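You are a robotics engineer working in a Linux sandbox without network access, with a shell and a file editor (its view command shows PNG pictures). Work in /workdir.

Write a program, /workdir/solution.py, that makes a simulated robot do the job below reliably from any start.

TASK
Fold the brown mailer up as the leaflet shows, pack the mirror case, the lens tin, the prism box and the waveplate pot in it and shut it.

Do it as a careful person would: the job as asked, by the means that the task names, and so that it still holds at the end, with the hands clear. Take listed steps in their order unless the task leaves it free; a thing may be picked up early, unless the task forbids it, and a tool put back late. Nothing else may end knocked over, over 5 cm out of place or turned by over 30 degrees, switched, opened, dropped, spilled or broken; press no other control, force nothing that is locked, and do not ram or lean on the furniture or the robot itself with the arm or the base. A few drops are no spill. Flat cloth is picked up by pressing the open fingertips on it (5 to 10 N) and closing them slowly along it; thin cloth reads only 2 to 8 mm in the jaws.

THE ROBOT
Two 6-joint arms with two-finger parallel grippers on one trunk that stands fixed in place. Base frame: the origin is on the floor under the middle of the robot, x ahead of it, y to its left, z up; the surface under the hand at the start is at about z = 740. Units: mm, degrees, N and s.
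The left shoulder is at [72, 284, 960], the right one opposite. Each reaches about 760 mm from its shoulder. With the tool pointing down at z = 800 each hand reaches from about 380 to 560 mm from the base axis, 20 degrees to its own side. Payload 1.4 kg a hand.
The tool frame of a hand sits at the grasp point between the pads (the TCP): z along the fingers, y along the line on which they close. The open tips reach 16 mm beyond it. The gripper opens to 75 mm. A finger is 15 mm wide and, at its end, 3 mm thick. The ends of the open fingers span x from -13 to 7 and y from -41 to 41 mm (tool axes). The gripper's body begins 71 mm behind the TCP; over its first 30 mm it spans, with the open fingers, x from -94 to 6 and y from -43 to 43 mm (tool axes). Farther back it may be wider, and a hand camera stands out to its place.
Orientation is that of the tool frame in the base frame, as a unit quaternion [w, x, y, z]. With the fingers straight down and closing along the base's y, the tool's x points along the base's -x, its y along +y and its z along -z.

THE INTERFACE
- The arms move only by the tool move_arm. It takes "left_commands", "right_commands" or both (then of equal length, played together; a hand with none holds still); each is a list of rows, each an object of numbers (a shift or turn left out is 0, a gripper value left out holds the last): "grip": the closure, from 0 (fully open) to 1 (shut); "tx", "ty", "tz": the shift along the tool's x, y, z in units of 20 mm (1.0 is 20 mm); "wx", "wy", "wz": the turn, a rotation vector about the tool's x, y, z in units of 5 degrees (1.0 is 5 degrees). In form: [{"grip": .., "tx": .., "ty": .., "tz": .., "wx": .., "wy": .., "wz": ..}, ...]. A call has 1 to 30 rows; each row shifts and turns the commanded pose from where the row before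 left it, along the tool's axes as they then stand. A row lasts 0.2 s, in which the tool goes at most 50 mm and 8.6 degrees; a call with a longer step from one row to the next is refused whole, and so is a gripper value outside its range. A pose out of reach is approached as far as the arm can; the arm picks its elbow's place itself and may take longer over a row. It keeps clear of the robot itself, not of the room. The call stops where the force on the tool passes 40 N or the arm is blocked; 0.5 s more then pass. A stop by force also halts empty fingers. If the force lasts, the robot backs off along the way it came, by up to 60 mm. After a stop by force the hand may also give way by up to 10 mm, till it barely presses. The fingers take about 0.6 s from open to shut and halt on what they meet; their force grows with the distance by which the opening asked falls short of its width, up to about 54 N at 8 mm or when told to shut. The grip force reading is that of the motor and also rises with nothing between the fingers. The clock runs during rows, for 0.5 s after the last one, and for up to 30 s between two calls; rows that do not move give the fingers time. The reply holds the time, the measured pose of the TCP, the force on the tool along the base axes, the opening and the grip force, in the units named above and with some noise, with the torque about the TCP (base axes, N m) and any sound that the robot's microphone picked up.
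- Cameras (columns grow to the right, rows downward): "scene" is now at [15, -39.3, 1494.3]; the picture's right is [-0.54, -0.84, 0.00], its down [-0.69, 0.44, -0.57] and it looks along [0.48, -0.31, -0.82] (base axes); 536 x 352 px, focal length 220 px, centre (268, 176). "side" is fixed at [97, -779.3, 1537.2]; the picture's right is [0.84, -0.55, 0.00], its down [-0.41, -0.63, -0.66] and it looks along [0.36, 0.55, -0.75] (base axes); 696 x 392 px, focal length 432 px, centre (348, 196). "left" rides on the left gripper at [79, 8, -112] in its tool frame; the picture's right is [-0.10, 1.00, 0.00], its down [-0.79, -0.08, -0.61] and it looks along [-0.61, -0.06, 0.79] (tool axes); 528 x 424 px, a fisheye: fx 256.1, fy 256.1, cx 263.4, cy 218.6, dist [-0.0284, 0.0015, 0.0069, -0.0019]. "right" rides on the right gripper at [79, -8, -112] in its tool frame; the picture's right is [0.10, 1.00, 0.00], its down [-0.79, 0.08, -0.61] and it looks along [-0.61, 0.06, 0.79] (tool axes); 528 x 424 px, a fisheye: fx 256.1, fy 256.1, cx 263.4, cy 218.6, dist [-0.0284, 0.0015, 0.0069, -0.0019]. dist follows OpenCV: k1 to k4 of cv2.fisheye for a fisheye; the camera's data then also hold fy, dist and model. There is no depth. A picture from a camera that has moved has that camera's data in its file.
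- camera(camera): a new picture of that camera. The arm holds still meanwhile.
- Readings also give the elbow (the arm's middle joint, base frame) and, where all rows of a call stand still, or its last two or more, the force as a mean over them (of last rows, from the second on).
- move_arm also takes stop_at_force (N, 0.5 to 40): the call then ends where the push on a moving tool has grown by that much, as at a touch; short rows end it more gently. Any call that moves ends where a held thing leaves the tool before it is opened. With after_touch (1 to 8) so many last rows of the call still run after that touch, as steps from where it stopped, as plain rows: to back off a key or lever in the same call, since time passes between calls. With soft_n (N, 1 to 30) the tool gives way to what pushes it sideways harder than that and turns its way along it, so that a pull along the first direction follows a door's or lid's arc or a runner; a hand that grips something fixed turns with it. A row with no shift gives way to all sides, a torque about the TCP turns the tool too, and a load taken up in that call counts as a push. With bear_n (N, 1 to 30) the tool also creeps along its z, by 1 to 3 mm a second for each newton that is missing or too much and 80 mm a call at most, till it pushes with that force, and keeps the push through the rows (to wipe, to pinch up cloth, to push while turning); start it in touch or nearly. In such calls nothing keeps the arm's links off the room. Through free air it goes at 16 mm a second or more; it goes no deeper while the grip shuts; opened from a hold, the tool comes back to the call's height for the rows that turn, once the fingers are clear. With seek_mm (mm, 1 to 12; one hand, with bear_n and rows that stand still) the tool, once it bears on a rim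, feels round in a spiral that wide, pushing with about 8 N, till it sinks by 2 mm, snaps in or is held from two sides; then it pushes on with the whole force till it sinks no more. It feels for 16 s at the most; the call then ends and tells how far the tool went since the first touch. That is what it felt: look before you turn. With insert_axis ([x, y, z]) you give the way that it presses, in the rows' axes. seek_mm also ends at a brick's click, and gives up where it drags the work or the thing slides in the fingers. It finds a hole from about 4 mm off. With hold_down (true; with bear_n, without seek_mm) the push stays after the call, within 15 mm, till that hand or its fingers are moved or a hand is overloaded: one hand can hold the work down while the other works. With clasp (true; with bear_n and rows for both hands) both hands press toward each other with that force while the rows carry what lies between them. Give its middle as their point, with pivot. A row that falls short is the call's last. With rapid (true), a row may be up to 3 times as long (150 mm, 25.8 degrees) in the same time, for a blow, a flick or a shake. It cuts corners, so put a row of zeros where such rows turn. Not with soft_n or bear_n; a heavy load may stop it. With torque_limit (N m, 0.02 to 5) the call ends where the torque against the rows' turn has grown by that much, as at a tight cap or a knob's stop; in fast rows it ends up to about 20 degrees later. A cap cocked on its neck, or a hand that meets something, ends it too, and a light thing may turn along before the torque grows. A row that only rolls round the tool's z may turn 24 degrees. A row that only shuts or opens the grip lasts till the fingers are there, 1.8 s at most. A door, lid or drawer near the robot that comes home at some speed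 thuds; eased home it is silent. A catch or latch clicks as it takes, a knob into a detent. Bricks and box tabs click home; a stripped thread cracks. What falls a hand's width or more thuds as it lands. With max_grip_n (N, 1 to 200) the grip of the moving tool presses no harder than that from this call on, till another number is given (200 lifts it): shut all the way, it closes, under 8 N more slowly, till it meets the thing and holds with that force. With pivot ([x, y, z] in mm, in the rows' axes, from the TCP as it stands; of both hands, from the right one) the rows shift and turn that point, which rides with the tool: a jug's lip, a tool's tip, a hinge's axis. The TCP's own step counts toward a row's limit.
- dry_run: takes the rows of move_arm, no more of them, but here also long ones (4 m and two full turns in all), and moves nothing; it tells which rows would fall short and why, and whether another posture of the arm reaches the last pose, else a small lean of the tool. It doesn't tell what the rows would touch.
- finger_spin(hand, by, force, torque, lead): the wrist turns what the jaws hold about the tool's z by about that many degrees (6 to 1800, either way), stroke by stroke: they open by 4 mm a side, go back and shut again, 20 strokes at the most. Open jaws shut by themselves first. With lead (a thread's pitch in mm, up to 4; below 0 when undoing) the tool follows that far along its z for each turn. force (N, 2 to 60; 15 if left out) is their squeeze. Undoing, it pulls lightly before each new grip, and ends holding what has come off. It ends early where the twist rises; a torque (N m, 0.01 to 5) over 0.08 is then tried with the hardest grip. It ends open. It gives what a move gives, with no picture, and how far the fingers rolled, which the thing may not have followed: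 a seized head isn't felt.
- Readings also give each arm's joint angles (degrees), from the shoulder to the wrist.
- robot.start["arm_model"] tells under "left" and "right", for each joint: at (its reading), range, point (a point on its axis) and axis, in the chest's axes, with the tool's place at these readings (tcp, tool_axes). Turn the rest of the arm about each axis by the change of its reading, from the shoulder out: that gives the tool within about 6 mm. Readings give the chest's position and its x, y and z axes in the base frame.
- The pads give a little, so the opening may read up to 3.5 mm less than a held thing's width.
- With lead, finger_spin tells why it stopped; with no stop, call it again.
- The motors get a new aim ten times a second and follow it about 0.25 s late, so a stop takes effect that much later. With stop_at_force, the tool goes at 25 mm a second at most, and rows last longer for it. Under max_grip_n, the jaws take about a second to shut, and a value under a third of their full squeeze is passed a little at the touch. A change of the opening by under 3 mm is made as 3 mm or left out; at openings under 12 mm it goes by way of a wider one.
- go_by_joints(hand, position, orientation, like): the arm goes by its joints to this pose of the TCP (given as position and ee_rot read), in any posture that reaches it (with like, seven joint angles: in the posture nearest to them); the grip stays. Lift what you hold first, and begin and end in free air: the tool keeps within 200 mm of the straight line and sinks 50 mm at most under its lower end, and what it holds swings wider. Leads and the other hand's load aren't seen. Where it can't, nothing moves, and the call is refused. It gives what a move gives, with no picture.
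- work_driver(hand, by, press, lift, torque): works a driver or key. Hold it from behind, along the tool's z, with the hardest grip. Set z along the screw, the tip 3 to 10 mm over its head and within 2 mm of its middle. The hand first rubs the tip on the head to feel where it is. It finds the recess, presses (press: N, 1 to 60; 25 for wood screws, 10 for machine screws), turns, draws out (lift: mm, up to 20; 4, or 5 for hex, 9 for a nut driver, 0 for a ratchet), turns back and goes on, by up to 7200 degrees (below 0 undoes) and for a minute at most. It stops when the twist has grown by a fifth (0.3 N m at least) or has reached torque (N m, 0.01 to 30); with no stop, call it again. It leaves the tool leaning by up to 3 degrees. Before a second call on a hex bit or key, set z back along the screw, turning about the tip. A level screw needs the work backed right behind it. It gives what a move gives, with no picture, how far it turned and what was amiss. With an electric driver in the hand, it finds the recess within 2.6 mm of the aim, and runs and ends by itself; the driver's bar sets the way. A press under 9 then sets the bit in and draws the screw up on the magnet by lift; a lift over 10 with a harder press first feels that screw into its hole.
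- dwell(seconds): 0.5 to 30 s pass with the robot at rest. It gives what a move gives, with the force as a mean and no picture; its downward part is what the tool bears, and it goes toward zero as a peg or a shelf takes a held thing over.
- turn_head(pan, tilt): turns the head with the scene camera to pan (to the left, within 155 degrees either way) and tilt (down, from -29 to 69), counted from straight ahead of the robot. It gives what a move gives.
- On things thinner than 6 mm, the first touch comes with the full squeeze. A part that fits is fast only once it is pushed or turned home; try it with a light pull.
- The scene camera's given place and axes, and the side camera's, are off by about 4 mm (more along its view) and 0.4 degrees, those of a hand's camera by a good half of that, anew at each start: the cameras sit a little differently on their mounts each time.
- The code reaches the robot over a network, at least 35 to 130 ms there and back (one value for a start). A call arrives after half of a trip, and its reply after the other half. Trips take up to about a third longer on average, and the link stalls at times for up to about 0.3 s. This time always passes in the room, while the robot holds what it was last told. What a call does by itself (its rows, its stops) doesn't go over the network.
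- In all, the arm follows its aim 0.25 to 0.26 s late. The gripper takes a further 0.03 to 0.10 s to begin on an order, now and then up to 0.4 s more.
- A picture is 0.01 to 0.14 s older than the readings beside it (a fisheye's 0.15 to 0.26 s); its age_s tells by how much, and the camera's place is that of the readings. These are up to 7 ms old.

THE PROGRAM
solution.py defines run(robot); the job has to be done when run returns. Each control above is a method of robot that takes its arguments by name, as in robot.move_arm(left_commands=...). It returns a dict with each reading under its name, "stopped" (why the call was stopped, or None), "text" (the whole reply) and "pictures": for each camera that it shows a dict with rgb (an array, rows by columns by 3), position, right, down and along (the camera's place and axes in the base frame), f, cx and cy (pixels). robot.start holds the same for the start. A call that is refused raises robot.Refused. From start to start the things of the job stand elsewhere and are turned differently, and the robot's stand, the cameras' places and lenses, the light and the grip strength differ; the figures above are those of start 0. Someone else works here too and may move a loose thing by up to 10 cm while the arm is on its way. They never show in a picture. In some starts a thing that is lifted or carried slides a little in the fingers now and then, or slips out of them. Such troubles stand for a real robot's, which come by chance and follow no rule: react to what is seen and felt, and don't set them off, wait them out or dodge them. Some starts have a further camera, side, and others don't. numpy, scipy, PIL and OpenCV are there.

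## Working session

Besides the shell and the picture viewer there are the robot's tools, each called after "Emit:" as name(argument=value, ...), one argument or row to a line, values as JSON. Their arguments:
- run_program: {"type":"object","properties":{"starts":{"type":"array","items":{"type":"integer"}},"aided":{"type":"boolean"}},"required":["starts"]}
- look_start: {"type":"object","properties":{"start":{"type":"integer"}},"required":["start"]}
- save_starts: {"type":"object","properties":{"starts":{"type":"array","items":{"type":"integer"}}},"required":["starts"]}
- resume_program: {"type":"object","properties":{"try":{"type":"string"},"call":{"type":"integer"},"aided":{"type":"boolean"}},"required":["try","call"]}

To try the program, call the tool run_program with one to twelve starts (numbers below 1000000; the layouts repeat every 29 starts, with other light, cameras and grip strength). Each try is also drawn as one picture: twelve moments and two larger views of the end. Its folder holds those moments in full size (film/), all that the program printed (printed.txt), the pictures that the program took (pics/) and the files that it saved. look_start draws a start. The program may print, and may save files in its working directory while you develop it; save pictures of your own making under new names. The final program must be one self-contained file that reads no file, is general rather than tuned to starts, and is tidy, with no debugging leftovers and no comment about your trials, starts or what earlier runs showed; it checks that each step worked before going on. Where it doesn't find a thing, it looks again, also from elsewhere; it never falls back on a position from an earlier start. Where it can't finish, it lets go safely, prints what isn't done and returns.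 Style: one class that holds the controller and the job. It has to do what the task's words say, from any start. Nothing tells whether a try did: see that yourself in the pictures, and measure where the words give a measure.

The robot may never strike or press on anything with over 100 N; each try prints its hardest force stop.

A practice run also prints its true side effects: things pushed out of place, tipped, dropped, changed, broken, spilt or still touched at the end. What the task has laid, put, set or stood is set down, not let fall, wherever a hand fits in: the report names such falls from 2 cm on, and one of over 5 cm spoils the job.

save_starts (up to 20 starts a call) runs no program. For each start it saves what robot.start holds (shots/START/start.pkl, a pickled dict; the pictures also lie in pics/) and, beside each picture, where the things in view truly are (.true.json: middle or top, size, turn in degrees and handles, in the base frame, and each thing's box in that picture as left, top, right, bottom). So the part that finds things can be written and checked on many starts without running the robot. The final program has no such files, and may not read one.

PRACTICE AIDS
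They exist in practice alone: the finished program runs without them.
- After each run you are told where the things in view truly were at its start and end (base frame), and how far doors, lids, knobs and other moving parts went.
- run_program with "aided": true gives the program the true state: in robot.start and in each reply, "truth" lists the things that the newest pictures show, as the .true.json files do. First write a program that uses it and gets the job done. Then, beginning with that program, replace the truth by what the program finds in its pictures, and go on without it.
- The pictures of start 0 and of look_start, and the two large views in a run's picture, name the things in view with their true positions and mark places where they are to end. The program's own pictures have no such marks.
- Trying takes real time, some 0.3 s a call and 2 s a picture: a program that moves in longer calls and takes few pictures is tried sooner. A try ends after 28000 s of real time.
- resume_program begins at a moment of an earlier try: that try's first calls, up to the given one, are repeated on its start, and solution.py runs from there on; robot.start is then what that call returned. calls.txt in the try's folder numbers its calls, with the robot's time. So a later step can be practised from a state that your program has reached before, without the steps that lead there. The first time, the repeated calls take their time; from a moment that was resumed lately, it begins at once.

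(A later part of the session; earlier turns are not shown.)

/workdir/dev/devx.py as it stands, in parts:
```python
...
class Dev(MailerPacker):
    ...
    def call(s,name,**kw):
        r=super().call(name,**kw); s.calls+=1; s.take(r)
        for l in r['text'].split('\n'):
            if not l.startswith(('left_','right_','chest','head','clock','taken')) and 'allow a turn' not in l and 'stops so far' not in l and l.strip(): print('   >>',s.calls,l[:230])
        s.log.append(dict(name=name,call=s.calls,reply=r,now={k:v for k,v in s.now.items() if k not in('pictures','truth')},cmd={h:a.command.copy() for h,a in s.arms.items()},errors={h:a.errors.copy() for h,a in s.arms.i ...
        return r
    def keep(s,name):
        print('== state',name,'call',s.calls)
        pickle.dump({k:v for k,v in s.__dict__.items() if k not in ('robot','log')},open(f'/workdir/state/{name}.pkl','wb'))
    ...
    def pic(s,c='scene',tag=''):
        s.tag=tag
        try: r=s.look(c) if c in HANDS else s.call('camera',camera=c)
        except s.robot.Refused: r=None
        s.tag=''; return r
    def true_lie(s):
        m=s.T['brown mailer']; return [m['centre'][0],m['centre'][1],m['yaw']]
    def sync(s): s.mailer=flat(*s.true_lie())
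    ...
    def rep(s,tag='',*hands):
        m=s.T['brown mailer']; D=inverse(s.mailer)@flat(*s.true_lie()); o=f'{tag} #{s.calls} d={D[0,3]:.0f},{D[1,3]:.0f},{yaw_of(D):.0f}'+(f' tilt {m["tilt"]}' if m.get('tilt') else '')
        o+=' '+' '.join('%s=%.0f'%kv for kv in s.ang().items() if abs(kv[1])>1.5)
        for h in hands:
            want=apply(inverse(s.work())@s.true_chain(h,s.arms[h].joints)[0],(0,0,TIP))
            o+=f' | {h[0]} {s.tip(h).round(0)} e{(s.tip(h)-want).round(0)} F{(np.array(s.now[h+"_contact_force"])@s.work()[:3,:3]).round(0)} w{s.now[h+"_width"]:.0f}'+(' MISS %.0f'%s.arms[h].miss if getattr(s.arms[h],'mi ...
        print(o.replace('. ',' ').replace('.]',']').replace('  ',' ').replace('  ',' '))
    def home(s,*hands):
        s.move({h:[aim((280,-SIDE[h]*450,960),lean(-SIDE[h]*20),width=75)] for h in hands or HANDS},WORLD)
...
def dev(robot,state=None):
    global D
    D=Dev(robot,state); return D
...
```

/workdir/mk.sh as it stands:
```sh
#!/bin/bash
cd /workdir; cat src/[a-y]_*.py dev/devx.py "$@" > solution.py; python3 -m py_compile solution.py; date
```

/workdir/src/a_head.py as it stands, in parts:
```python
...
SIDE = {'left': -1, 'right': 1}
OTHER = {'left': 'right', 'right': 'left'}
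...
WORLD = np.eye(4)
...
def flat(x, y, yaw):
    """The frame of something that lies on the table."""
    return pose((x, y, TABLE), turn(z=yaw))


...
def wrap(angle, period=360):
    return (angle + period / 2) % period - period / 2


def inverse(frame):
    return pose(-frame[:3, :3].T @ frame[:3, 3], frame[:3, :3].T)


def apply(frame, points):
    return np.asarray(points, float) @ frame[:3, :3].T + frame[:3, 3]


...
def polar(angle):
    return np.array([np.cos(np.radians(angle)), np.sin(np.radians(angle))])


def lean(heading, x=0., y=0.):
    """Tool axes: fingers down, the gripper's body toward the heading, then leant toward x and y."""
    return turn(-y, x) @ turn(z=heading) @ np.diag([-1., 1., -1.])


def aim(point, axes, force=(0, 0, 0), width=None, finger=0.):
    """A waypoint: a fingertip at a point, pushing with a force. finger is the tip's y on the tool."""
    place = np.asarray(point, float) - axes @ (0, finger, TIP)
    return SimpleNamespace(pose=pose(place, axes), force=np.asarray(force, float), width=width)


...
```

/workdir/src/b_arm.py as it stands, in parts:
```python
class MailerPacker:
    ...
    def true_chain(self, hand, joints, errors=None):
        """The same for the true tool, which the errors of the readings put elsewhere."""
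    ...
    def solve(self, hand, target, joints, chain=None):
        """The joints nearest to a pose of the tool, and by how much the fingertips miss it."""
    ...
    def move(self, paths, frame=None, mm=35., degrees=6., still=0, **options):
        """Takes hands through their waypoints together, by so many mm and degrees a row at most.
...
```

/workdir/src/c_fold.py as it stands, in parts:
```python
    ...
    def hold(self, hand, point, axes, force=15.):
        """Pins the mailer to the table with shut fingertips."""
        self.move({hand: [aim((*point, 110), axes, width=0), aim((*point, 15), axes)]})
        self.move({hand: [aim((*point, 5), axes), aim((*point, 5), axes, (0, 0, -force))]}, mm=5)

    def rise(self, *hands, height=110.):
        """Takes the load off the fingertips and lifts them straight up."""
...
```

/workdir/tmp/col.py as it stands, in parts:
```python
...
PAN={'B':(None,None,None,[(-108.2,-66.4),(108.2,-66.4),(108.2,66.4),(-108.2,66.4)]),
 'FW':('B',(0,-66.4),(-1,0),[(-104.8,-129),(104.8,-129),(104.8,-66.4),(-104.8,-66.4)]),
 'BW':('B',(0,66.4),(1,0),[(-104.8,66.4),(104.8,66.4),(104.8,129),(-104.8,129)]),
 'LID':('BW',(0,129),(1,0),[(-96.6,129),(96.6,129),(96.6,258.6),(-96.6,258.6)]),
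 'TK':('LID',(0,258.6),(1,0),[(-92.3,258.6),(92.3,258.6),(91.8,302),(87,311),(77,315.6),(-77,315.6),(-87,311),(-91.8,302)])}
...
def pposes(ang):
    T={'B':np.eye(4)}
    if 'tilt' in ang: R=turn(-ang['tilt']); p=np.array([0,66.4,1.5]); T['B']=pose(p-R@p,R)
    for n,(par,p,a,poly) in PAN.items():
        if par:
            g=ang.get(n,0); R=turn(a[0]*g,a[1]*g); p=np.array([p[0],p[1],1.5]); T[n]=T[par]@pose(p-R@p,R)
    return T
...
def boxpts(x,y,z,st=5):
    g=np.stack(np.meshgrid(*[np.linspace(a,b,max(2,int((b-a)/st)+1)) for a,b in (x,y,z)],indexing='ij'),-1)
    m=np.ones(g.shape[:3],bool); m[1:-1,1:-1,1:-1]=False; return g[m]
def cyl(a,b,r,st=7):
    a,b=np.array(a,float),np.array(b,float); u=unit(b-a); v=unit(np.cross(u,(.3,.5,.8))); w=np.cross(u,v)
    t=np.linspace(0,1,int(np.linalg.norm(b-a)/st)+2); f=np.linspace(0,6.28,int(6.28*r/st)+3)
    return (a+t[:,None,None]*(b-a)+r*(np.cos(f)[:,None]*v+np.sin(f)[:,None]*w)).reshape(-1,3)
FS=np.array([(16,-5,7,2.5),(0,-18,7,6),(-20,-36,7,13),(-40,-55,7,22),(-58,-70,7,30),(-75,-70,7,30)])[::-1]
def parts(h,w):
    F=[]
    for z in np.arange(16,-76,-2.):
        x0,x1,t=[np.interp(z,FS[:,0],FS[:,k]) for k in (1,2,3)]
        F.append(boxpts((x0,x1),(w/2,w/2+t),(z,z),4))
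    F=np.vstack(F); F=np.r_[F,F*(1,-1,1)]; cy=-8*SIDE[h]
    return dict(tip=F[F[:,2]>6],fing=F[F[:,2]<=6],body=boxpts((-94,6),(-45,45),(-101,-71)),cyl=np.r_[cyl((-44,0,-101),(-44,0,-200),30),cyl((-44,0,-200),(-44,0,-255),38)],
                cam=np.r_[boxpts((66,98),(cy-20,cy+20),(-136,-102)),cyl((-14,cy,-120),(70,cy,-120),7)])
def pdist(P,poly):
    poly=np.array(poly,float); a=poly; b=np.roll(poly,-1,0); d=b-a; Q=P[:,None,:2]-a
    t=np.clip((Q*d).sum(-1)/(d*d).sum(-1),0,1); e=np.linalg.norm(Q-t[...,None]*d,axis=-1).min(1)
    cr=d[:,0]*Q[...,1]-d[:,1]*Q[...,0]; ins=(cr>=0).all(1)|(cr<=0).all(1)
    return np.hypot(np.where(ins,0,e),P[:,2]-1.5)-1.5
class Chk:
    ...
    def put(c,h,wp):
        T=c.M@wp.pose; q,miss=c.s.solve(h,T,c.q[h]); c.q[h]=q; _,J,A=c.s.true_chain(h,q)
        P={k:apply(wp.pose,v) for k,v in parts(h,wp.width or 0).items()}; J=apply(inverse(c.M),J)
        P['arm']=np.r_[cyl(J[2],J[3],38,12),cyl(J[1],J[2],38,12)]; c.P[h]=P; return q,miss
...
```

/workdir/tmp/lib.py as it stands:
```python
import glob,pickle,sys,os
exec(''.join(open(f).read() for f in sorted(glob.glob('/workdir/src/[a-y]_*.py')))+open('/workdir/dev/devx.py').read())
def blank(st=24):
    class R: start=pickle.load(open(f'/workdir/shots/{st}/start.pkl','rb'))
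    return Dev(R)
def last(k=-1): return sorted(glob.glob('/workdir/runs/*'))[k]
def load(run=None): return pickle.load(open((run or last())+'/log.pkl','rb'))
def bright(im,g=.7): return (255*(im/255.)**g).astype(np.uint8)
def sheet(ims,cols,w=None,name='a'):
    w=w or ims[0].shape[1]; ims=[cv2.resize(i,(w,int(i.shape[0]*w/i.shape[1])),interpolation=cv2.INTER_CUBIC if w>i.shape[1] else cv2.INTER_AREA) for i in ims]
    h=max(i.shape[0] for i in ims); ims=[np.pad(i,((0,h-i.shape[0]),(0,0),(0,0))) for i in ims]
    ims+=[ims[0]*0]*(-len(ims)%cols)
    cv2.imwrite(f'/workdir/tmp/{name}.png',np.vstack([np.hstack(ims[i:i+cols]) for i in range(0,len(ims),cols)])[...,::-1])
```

```bash
cd /workdir && cat > tmp/opt.py <<'E'
exec(open('/workdir/tmp/col.py').read())
from scipy.optimize import minimize
from functools import lru_cache
Z=(0,0,0)
@lru_cache(None)
def sparse(h,w):
    P=parts(h,w); r=np.random.default_rng(0); o={}
    F=[]
    for z in np.arange(4,-76,-6.):
        x0,x1,t=[np.interp(z,FS[:,0],FS[:,k]) for k in (1,2,3)]
        F+=[(x,g*(w/2+y),z) for x in np.linspace(x0,x1,4) for y in (0,t) for g in (1,-1)]
    o['fing']=np.array(F); o['body']=boxpts((-94,6),(-45,45),(-101,-71),12); cy=-8*SIDE[h]
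    o['cyl']=np.r_[cyl((-44,0,-101),(-44,0,-200),30,16),cyl((-44,0,-200),(-44,0,-255),38,16)]
    o['cam']=np.r_[boxpts((66,98),(cy-20,cy+20),(-136,-102),12),cyl((-14,cy,-120),(70,cy,-120),7,14)]
    return o
class Opt(Chk):
    def cloud(c,h,wp):
        T=c.M@wp.pose; q,miss=c.s.solve(h,T,c.q[h]); _,J,A=c.s.true_chain(h,q); J=apply(inverse(c.M),J)
        P={k:apply(wp.pose,v) for k,v in sparse(h,int(wp.width or 0)).items()}; P['arm']=cyl(J[2],J[3],38,25)
        return P,q,miss
    def cost(c,h,wp,T,other,touch,want=20):
        P,q,miss=c.cloud(h,wp); big=np.vstack([P[k] for k in P if k!='fing']); J=miss**2
        lim=c.s.arms[h].limits; J+=(np.maximum(0,14-np.minimum(q-lim[:,0],lim[:,1]-q))**2).sum()*.5+max(0,50-q[2])**2*.2
        for n in PAN:
            I=inverse(T[n]); d=pdist(apply(I,big),PAN[n][3]).min(); J+=max(0,want-d)**2
            d=pdist(apply(I,P['fing']),PAN[n][3]).min(); J+=max(0,(2 if n in touch else 8)-d)**2*2
        J+=max(0,30-big[:,2].min())**2
        W=apply(c.M,big); J+=max(0,190-W[W[:,2]<930,0].min(initial=999))**2
        if other is not None: J+=max(0,45-other.query(np.r_[big,P['fing']])[0].min())**2*.5
        return J
    def best(c,tag,h,ang,point,x0,hold=None,touch=(),w=0,finger=0,prior=(.02,.05,.05)):
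        T=pposes(ang); other=None; wps={}
        if hold is not None:
            c.put(OTHER[h],hold); other=cKDTree(np.vstack(list(c.P[OTHER[h]].values()))[::3]); wps[OTHER[h]]=hold
        x0=np.array(x0,float); mk=lambda x:aim(point,lean(*x),Z,w,finger); c.put(h,mk(x0))
        f=lambda x:c.cost(h,mk(x),T,other,touch)+(np.array(prior)*(x-x0)**2).sum()
        r=minimize(f,x0,method='Nelder-Mead',options=dict(initial_simplex=np.r_[[x0],x0+np.diag([20,10,10])],maxfev=90,xatol=1,fatol=1))
        c(f'{tag} {r.x.round(0).astype(int)} J{r.fun:.0f}',ang,lim=15,**{h:mk(r.x)},**{}); return r.x
E
cat > tmp/t.py <<'E'
exec(open('/workdir/tmp/opt.py').read())
c=Opt(390,0,-90)
def ear(e,f,r,z,off): u=np.array([polar(f)[0],-e*polar(f)[1]]); n=np.array([polar(f)[1],e*polar(f)[0]]); return np.r_[np.array([104.8,e*66.4])+r*u+off*n,z]
H=aim((-72,-5,4),lean(0,-20,0),Z,0)
B={'FW':87,'BW':85,'LFE':88,'LBE':88}
c('hold',B,left=H)
for f,hd,lx,ly,off in ((-35,35,5,-18,8),(0,35,5,-18,6),(45,35,14,-14,7),(90,35,20,0,9),(125,35,20,10,8),(155,35,20,15,7)):
    c.best(f'F {f}','right',{**B,'RFE':max(f,-14)},ear(-1,f,45,20,off),(hd,lx,ly),H,('RFE',))
for f,hd,lx,ly,off in ((-35,35,42,5,7),(0,35,42,0,7),(30,35,40,-5,8),(60,35,40,-10,9),(90,35,35,-15,9),(125,30,30,-25,8),(155,25,20,-33,6)):
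    c.best(f'B {f}','right',{**B,'RFE':88,'RBE':max(f,-14)},ear(1,f,45,20,off),(hd,lx,ly),H,('RBE',))
E
time python3 tmp/t.py
```

```text
hold | l q[ 32 38 107 24 73 -56] tip-B:-1
F -35 [ 26 5 -13] J3 | r q[ 27 12 147 6 92 91] fing-RFE:1
F 0 [ 36 2 -15] J16 | r q[ 25 15 141 9 94 78] tip-RFE:-1 fing-RFE:-1
F 45 [ 35 14 -14] J0 | r q[ 16 21 137 4 81 73] tip-RFE:1 fing-RFE:2
F 90 [35 20 0] J0 | r q[ 15 34 117 23 71 71] tip-RFE:1
F 125 [30 21 7] J1 | r q[ 18 39 109 31 68 78] tip-RFE:0 | hands 72
F 155 [27 21 9] J3 | r q[ 21 39 110 32 67 85] tip-RFE:-0 fing-RFE:2 | hands 54
B -35 [54 36 6] J9 | r q[ 4 65 64 55 54 39] fing-RBE:2
B 0 [51 38 -1] J15 | r q[ 2 53 88 35 52 42] tip-RBE:-1 fing-RBE:-1
B 30 [49 37 3] J10 | r q[ 3 53 90 38 53 43] tip-RBE:-1 fing-RBE:0
B 60 [ 36 37 -11] J0 | r q[ 4 40 117 7 54 63] tip-RBE:0
B 90 [ 35 35 -15] J0 | r q[ 9 37 125 -5 58 70] tip-RBE:1
B 125 [ 16 21 -18] J10 | r q[ 19 32 127 -3 76 96] tip-RBE:2 | hands 59
B 155 [ 14 25 -24] J176 | r q[ 21 35 128 -15 76 101] body-RFE:8 body-RW:11 | hands 48
real	0m10.129s
user	0m9.803s
sys	0m0.295s
```

```bash
cd /workdir && cat >> dev/devx.py <<'E'
def ear(e,f,r,z,off): u=np.array([polar(f)[0],-e*polar(f)[1]]); n=np.array([polar(f)[1],e*polar(f)[0]]); return np.r_[np.array([104.8,e*66.4])+r*u+off*n,z], np.r_[-n,0]
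def carry(s,h,hd,goal):
    a=np.array(s.true_lie()); s.sync(); s.side=1; g=np.array(goal,float); g[2]=a[2]+wrap(g[2]-a[2])
    G=lambda z,w:aim((0,-67.5,z),lean(hd),width=w)
    s.move({h:[G(140,40),G(35,40)]}); s.move({h:[G(35,0)]},still=3)
    s.move({h:[SimpleNamespace(pose=flat(*(a+(g-a)*t))@G(35,0).pose,force=np.zeros(3),width=0) for t in np.linspace(0,1,7)[1:]]},WORLD,mm=20,still=1)
    s.mailer=flat(*g); s.rep('carried',h)
    s.move({h:[G(35,30)]},still=2); s.move({h:[G(140,30)]}); s.rep('released',h)
E
cat > dev/e21.py <<'E'
def job(robot):
    s=dev(robot,'x24'); s.home('left'); s.pic()
    carry(s,'right',0,(395,-30,-52)); carry(s,'right',180,(390,0,-90)); s.side=1
    s.move({'right':[aim((200,-40,160),lean(100))]}); s.pic(); s.keep('y24'); s.sync()
    for s.side,h in ((1,'right'),(-1,'left')):
        o=OTHER[h]; S='R' if s.side>0 else 'L'
        s.move({h:[aim((230,0,150),lean(60))]})
        s.move({o:[aim((-200,-10,160),lean(0,-10,0)),aim((-85,-5,110),lean(0,-20,0))]})
        s.hold(o,(-68,-5),lean(0,-20,0),17); s.rep('hold',o)
        def E(e,f,hd,lx,ly,off,F=1.5,z=26): p,n=ear(e,f,45,z,off); return aim(p,lean(hd,lx,ly),F*n,0)
        s.move({h:[aim((215,60,90),lean(50,36,5),width=0),aim((200,110,50),lean(50,36,5)),E(1,-38,54,36,6,7,0)]}); s.rep('start',h)
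        for v in ((0,51,38,0,7),(30,49,37,0,8),(60,36,37,-10,9),(90,35,35,-15,9),(125,20,24,-20,8),(152,16,22,-26,7)):
            s.move({h:[E(1,*v)]},mm=12)
            if s.side>0: s.rep('back %d'%v[0],h)
        s.call('dwell',seconds=10); s.rep('dwelt',h)
        s.move({h:[E(1,*v) for v in ((125,20,24,-20,8,.7),(95,35,35,-15,9,0),(70,36,37,-10,9,0))]+[aim((200,-10,90),lean(35,25,-10))]},mm=20); s.rep('off',h)
        s.move({h:[aim((150,-105,90),lean(30,5,-14)),E(-1,-38,30,5,-14,8,0)]}); s.rep('start',h)
        for v in ((0,36,3,-15,6),(45,35,14,-14,7),(90,35,20,0,9),(125,30,20,7,8),(152,27,20,9,7)):
            s.move({h:[E(-1,*v)]},mm=12)
            if s.side>0: s.rep('front %d'%v[0],h)
        s.call('dwell',seconds=10); s.rep('dwelt',h)
        s.move({h:[E(-1,*v) for v in ((125,30,20,7,8,.7),(95,35,20,0,9,0),(70,35,18,-5,9,0))]+[aim((200,-30,120),lean(45,10,0))]},mm=20); s.rep('off',h)
        s.rise(o,height=130); s.pic('side')
    s.side=1; s.move({'left':[aim((-230,0,150),lean(90))],'right':[aim((230,0,150),lean(90))]}); s.pic('side'); s.pic(); s.keep('z24')
E
./mk.sh dev/e21.py
```

```text
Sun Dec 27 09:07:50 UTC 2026
```

Emit:
resume_program(
  try="runs/031_start24",
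  call=100,
  aided=true,
)

```text
start 24: the program ran to its end; ended at 400 s after 64 calls; force stops 0; side effects: none; picture: runs/032_start24/film.png
truly, at the start (base frame, mm): brown mailer middle [378.0, -29.0, 741.0], turned -79.0 degrees; mirror case middle [577.0, 299.0, 749.0], turned -42.0 degrees; brown mailer inside top [382.0, -28.0, 743.0], turned -79.0 degrees; lens tin middle [486.0, 336.0, 749.0], turned 67.0 degrees; prism box middle [292.0, -280.0, 749.0], turned 128.0 degrees; waveplate pot middle [483.0, -475.0, 749.0], turned -160.0 degrees; brown mailer left outer wall middle [351.0, 108.0, 741.0], turned to 0.0 degrees (shut 90.0, open 0.0); brown mailer left wall top middle [345.0, 143.0, 741.0], turned to 0.0 degrees (shut 90.0, open 0.0); brown mailer right front ear middle [308.0, -180.0, 741.0], turned to -0.0 degrees (shut 90.0, open 0.0); brown mailer left front ear middle [257.0, 85.0, 741.0], turned to -0.0 degrees (shut 90.0, open 0.0); brown mailer left inner wall middle [338.0, 176.0, 741.0], turned to 0.0 degrees (shut 90.0, open 0.0); brown mailer front wall middle [282.0, -48.0, 741.0], turned to 0.0 degrees (shut 90.0, open 0.0); brown mailer right outer wall middle [404.0, -167.0, 741.0], turned to 0.0 degrees (shut 90.0, open 0.0); brown mailer right wall top middle [411.0, -201.0, 741.0], turned to 0.0 degrees (shut 90.0, open 0.0); brown mailer left back ear middle [447.0, 122.0, 741.0], turned to 0.0 degrees (shut 90.0, open 0.0); brown mailer right inner wall middle [417.0, -235.0, 741.0], turned to 0.0 degrees (shut 90.0, open 0.0)
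truly, at the end (base frame, mm): brown mailer middle [454.0, 20.0, 741.0], turned -47.0 degrees; mirror case middle [577.0, 299.0, 749.0], turned -42.0 degrees; brown mailer inside top [457.0, 22.0, 743.0], turned -47.0 degrees; lens tin middle [486.0, 336.0, 749.0], turned 67.0 degrees; prism box middle [292.0, -280.0, 749.0], turned 128.0 degrees; waveplate pot middle [483.0, -475.0, 749.0], turned -160.0 degrees; brown mailer right inner wall middle [597.0, -133.0, 743.0], turned to 0.1 degrees (shut 90.0, open 0.0); brown mailer right front ear middle [492.0, -128.0, 772.0], turned to -10.2 degrees (shut 90.0, open 0.0); brown mailer right wall top middle [573.0, -108.0, 742.0], turned to 0.9 degrees (shut 90.0, open 0.0); brown mailer right lid wing middle [616.0, 5.0, 864.0], turned to 0.2 degrees (shut 90.0, open 0.0); brown mailer right outer wall middle [550.0, -83.0, 742.0], turned to 0.5 degrees (shut 90.0, open 0.0); brown mailer left inner wall middle [311.0, 173.0, 743.0], turned to 0.6 degrees (shut 90.0, open 0.0); brown mailer right back ear middle [602.0, -27.0, 770.0], turned to -0.6 degrees (shut 90.0, open 0.0); brown mailer left wall top middle [335.0, 147.0, 742.0], turned to 1.1 degrees (shut 90.0, open 0.0); brown mailer left front ear middle [313.0, 73.0, 772.0], turned to 2.0 degrees (shut 90.0, open 0.0); brown mailer left lid wing middle [451.0, 181.0, 864.0], turned to 1.4 degrees (shut 90.0, open 0.0)
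truly, parts that move: brown mailer left outer wall turns from 90 (shut) to 0 (open) degrees: 0 at the start, -10.1 to 0.3 on the way, -7.6 at the end; brown mailer left wall top turns from 90 (shut) to 0 (open) degrees: 0 at the start, -0.2 to 8.1 on the way, 1.1 at the end; brown mailer right front ear turns from 90 (shut) to 0 (open) degrees: -0 at the start, -31 to 0.1 on the way, -10.2 at the end; brown mailer left front ear turns from 90 (shut) to 0 (open) degrees: -0 at the start, -31 to 17.7 on the way, 2 at the end; brown mailer left inner wall turns from 90 (shut) to 0 (open) degrees: 0 at the start, -0.2 to 0.6 on the way, 0.6 at the end; brown mailer front wall turns from 90 (shut) to 0 (open) degrees: 0 at the start, 0 to 148.1 on the way, 87.7 at the end; brown mailer right outer wall turns from 90 (shut) to 0 (open) degrees: 0 at the start, 0 to 2 on the way, 0.5 at the end; brown mailer right wall top turns from 90 (shut) to 0 (open) degrees: 0 at the start, -0.2 to 0.9 on the way, 0.9 at the end
7 9] w0 MISS 8
   >> 135 hardest press of base, trunk or arm so far: 45 N
dwelt #135 d=-1,3,2 FW=81 BW=71 LFE=-14 RFE=-15 | r [ 87 -25 2] e[ 20 15 -24] F[ -9 -33 9] w0 MISS 8
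   >> 136 hardest press of base, trunk or arm so far: 45 N
off #136 d=-1,3,2 FW=81 BW=71 LFE=-14 RFE=-15 | r [183 -55 70] e[-15 -22 -48] F[ -9 -13 -5] w0 MISS 17
   >> 137 hardest press of base, trunk or arm so far: 45 N
   >> 139 hardest press of base, trunk or arm so far: 45 N
   >> 140 hardest press of base, trunk or arm so far: 45 N
   >> 141 hardest press of base, trunk or arm so far: 45 N
   >> 142 hardest press of base, trunk or arm so far: 45 N
hold #142 d=-1,3,2 FW=81 BW=71 LFE=-14 RFE=-15 | r [-67 8 7] e[ 1 13 2] F[ 0 2 20] w0
   >> 143 hardest press of base, trunk or arm so far: 45 N
start #143 d=-1,3,2 FW=81 BW=71 LFE=-14 RFE=-15 | l [135 96 30] e[-1 -3 4] F[ 3 -1 2] w0
   >> 144 hardest press of base, trunk or arm so far: 45 N
   >> 145 hardest press of base, trunk or arm so far: 45 N
   >> 146 hardest press of base, trunk or arm so far: 45 N
   >> 147 hardest press of base, trunk or arm so far: 45 N
   >> 148 hardest press of base, trunk or arm so far: 45 N
   >> 149 hardest press of base, trunk or arm so far: 45 N
   >> 150 hardest press of base, trunk or arm so far: 45 N
dwelt #150 d=-1,4,2 FW=81 BW=72 LFE=-14 RFE=-15 LBE=143 | l [79 46 23] e[ 9 3 -3] F[ 3 -1 0] w0 MISS 27
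   >> 151 hardest press of base, trunk or arm so far: 45 N
off #151 d=-1,4,2 FW=81 BW=72 LFE=-14 RFE=-15 LBE=143 | l [199 -11 94] e[-1 -2 4] F[-0 -0 -1] w0 MISS 5
   >> 152 hardest press of base, trunk or arm so far: 45 N
start #152 d=1,1,3 FW=58 BW=72 LFE=-8 RFE=-7 LBE=143 | l [ 136 -120 43] e[ 0 -25 17] F[ 4 -4 10] w0 MISS 34
   >> 153 hardest press of base, trunk or arm so far: 45 N
   >> 154 hardest press of base, trunk or arm so far: 45 N
   >> 155 hardest press of base, trunk or arm so far: 45 N
   >> 156 hardest press of base, trunk or arm so far: 45 N
   >> 157 hardest press of base, trunk or arm so far: 45 N
   >> 158 hardest press of base, trunk or arm so far: 45 N
dwelt #158 d=23,-5,5 tilt 2 FW=126 BW=72 LFE=13 RFE=-10 LBE=85 LO=-8 LT=6 RO=2 | l [110 -69 43] e[ 41 -32 17] F[12 1 14] w0 MISS 19
   >> 159 hardest press of base, trunk or arm so far: 45 N
off #159 d=19,8,-1 FW=88 BW=72 LFE=2 RFE=-10 LBE=85 LO=-8 | l [201 -35 123] e[ 1 -5 3] F[ 0 -0 -1] w0
   >> 160 hardest press of base, trunk or arm so far: 45 N
   >> 162 hardest press of base, trunk or arm so far: 45 N
== state z24 call 164
```

```bash
cd /workdir && head -12 $(ls -d runs/* | tail -1)/printed.txt | cut -c1-200
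```

```text
carried #105 d=1,1,1 FW=90 BW=76 LFE=-14 RFE=-14 | r [ 1 -65 39] e[1 2 4] F[1 1 3] w2
released #107 d=1,1,1 FW=88 BW=76 LFE=-14 RFE=-14 | r [ 3 -69 140] e[ 3 -1 0] F[-0 2 -1] w30
   >> 109 the right forearm leant on something, up to 78 N
   >> 109 stopped in row 7 (right hand): the arm was blocked (forearm on something outside); the commanded pose is now the measured one
   >> 110 the right forearm leant on something, up to 44 N
   >> 110 hardest press of base, trunk or arm so far: 43 N
   >> 110 stopped in row 13 (right hand): the arm was blocked (forearm on something outside); the commanded pose is now the measured one
   >> 111 the right forearm leant on something, up to 45 N
   >> 111 hardest press of base, trunk or arm so far: 45 N
   >> 111 stopped in row 8 (right hand): the arm was blocked (forearm on something outside); the commanded pose is now the measured one
carried #111 d=31,10,40 FW=91 BW=74 LFE=-14 RFE=-14 | r [ 71 -17 82] e[0 0 0] F[ 0 -1 3] w6 MISS 150
   >> 112 the right forearm leant on something, up to 17 N
```

```bash
cd /workdir && ls && cat mk.sh && ls dev src tmp state runs
```

```text
__pycache__
dev
mk.sh
old
pics
runs
shots
solution.py
src
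start0
state
tmp
#!/bin/bash
cd /workdir; cat src/[a-y]_*.py dev/devx.py "$@" > solution.py; python3 -m py_compile solution.py; date
dev:
base.py
box.py
ctl.py
devx.py
e1.py
e10.py
e11.py
e12.py
e13.py
e14.py
e15.py
e16.py
e17.py
e18.py
e19.py
e2.py
e20.py
e21.py
e3.py
e4.py
e5.py
e6.py
e7.py
e8.py
e9.py
fit0.py
kin.py

runs:
003_start4
004_start4
005_start4
005_start7
006_start7
007_start7
008_start7
009_start7
010_start7
011_start7
012_start14
012_start24
012_start7
013_start24
014_start24
015_start24
016_start24
017_start24
018_start24
019_start24
020_start24
021_start24
022_start24
023_start24
024_start24
025_start24
026_start24
027_start24
028_start24
029_start24
030_start24
031_start24
032_start24

src:
a_head.py
b_arm.py
c_fold.py

state:
b24.pkl
b24b.pkl
c24.pkl
cal_325.pkl
cal_361.pkl
cal_378.pkl
e24.pkl
f24.pkl
g24.pkl
h24.pkl
n24.pkl
s24.pkl
s7a.pkl
s7b.pkl
s7c.pkl
s7cal.pkl
t24.pkl
u24.pkl
v24.pkl
w24.pkl
x24.pkl
y24.pkl
z24.pkl

tmp:
a.png
an1.py
an2.py
an3.py
an4.py
b.png
cal.pkl
col.py
lib.py
opt.py
t.py
```

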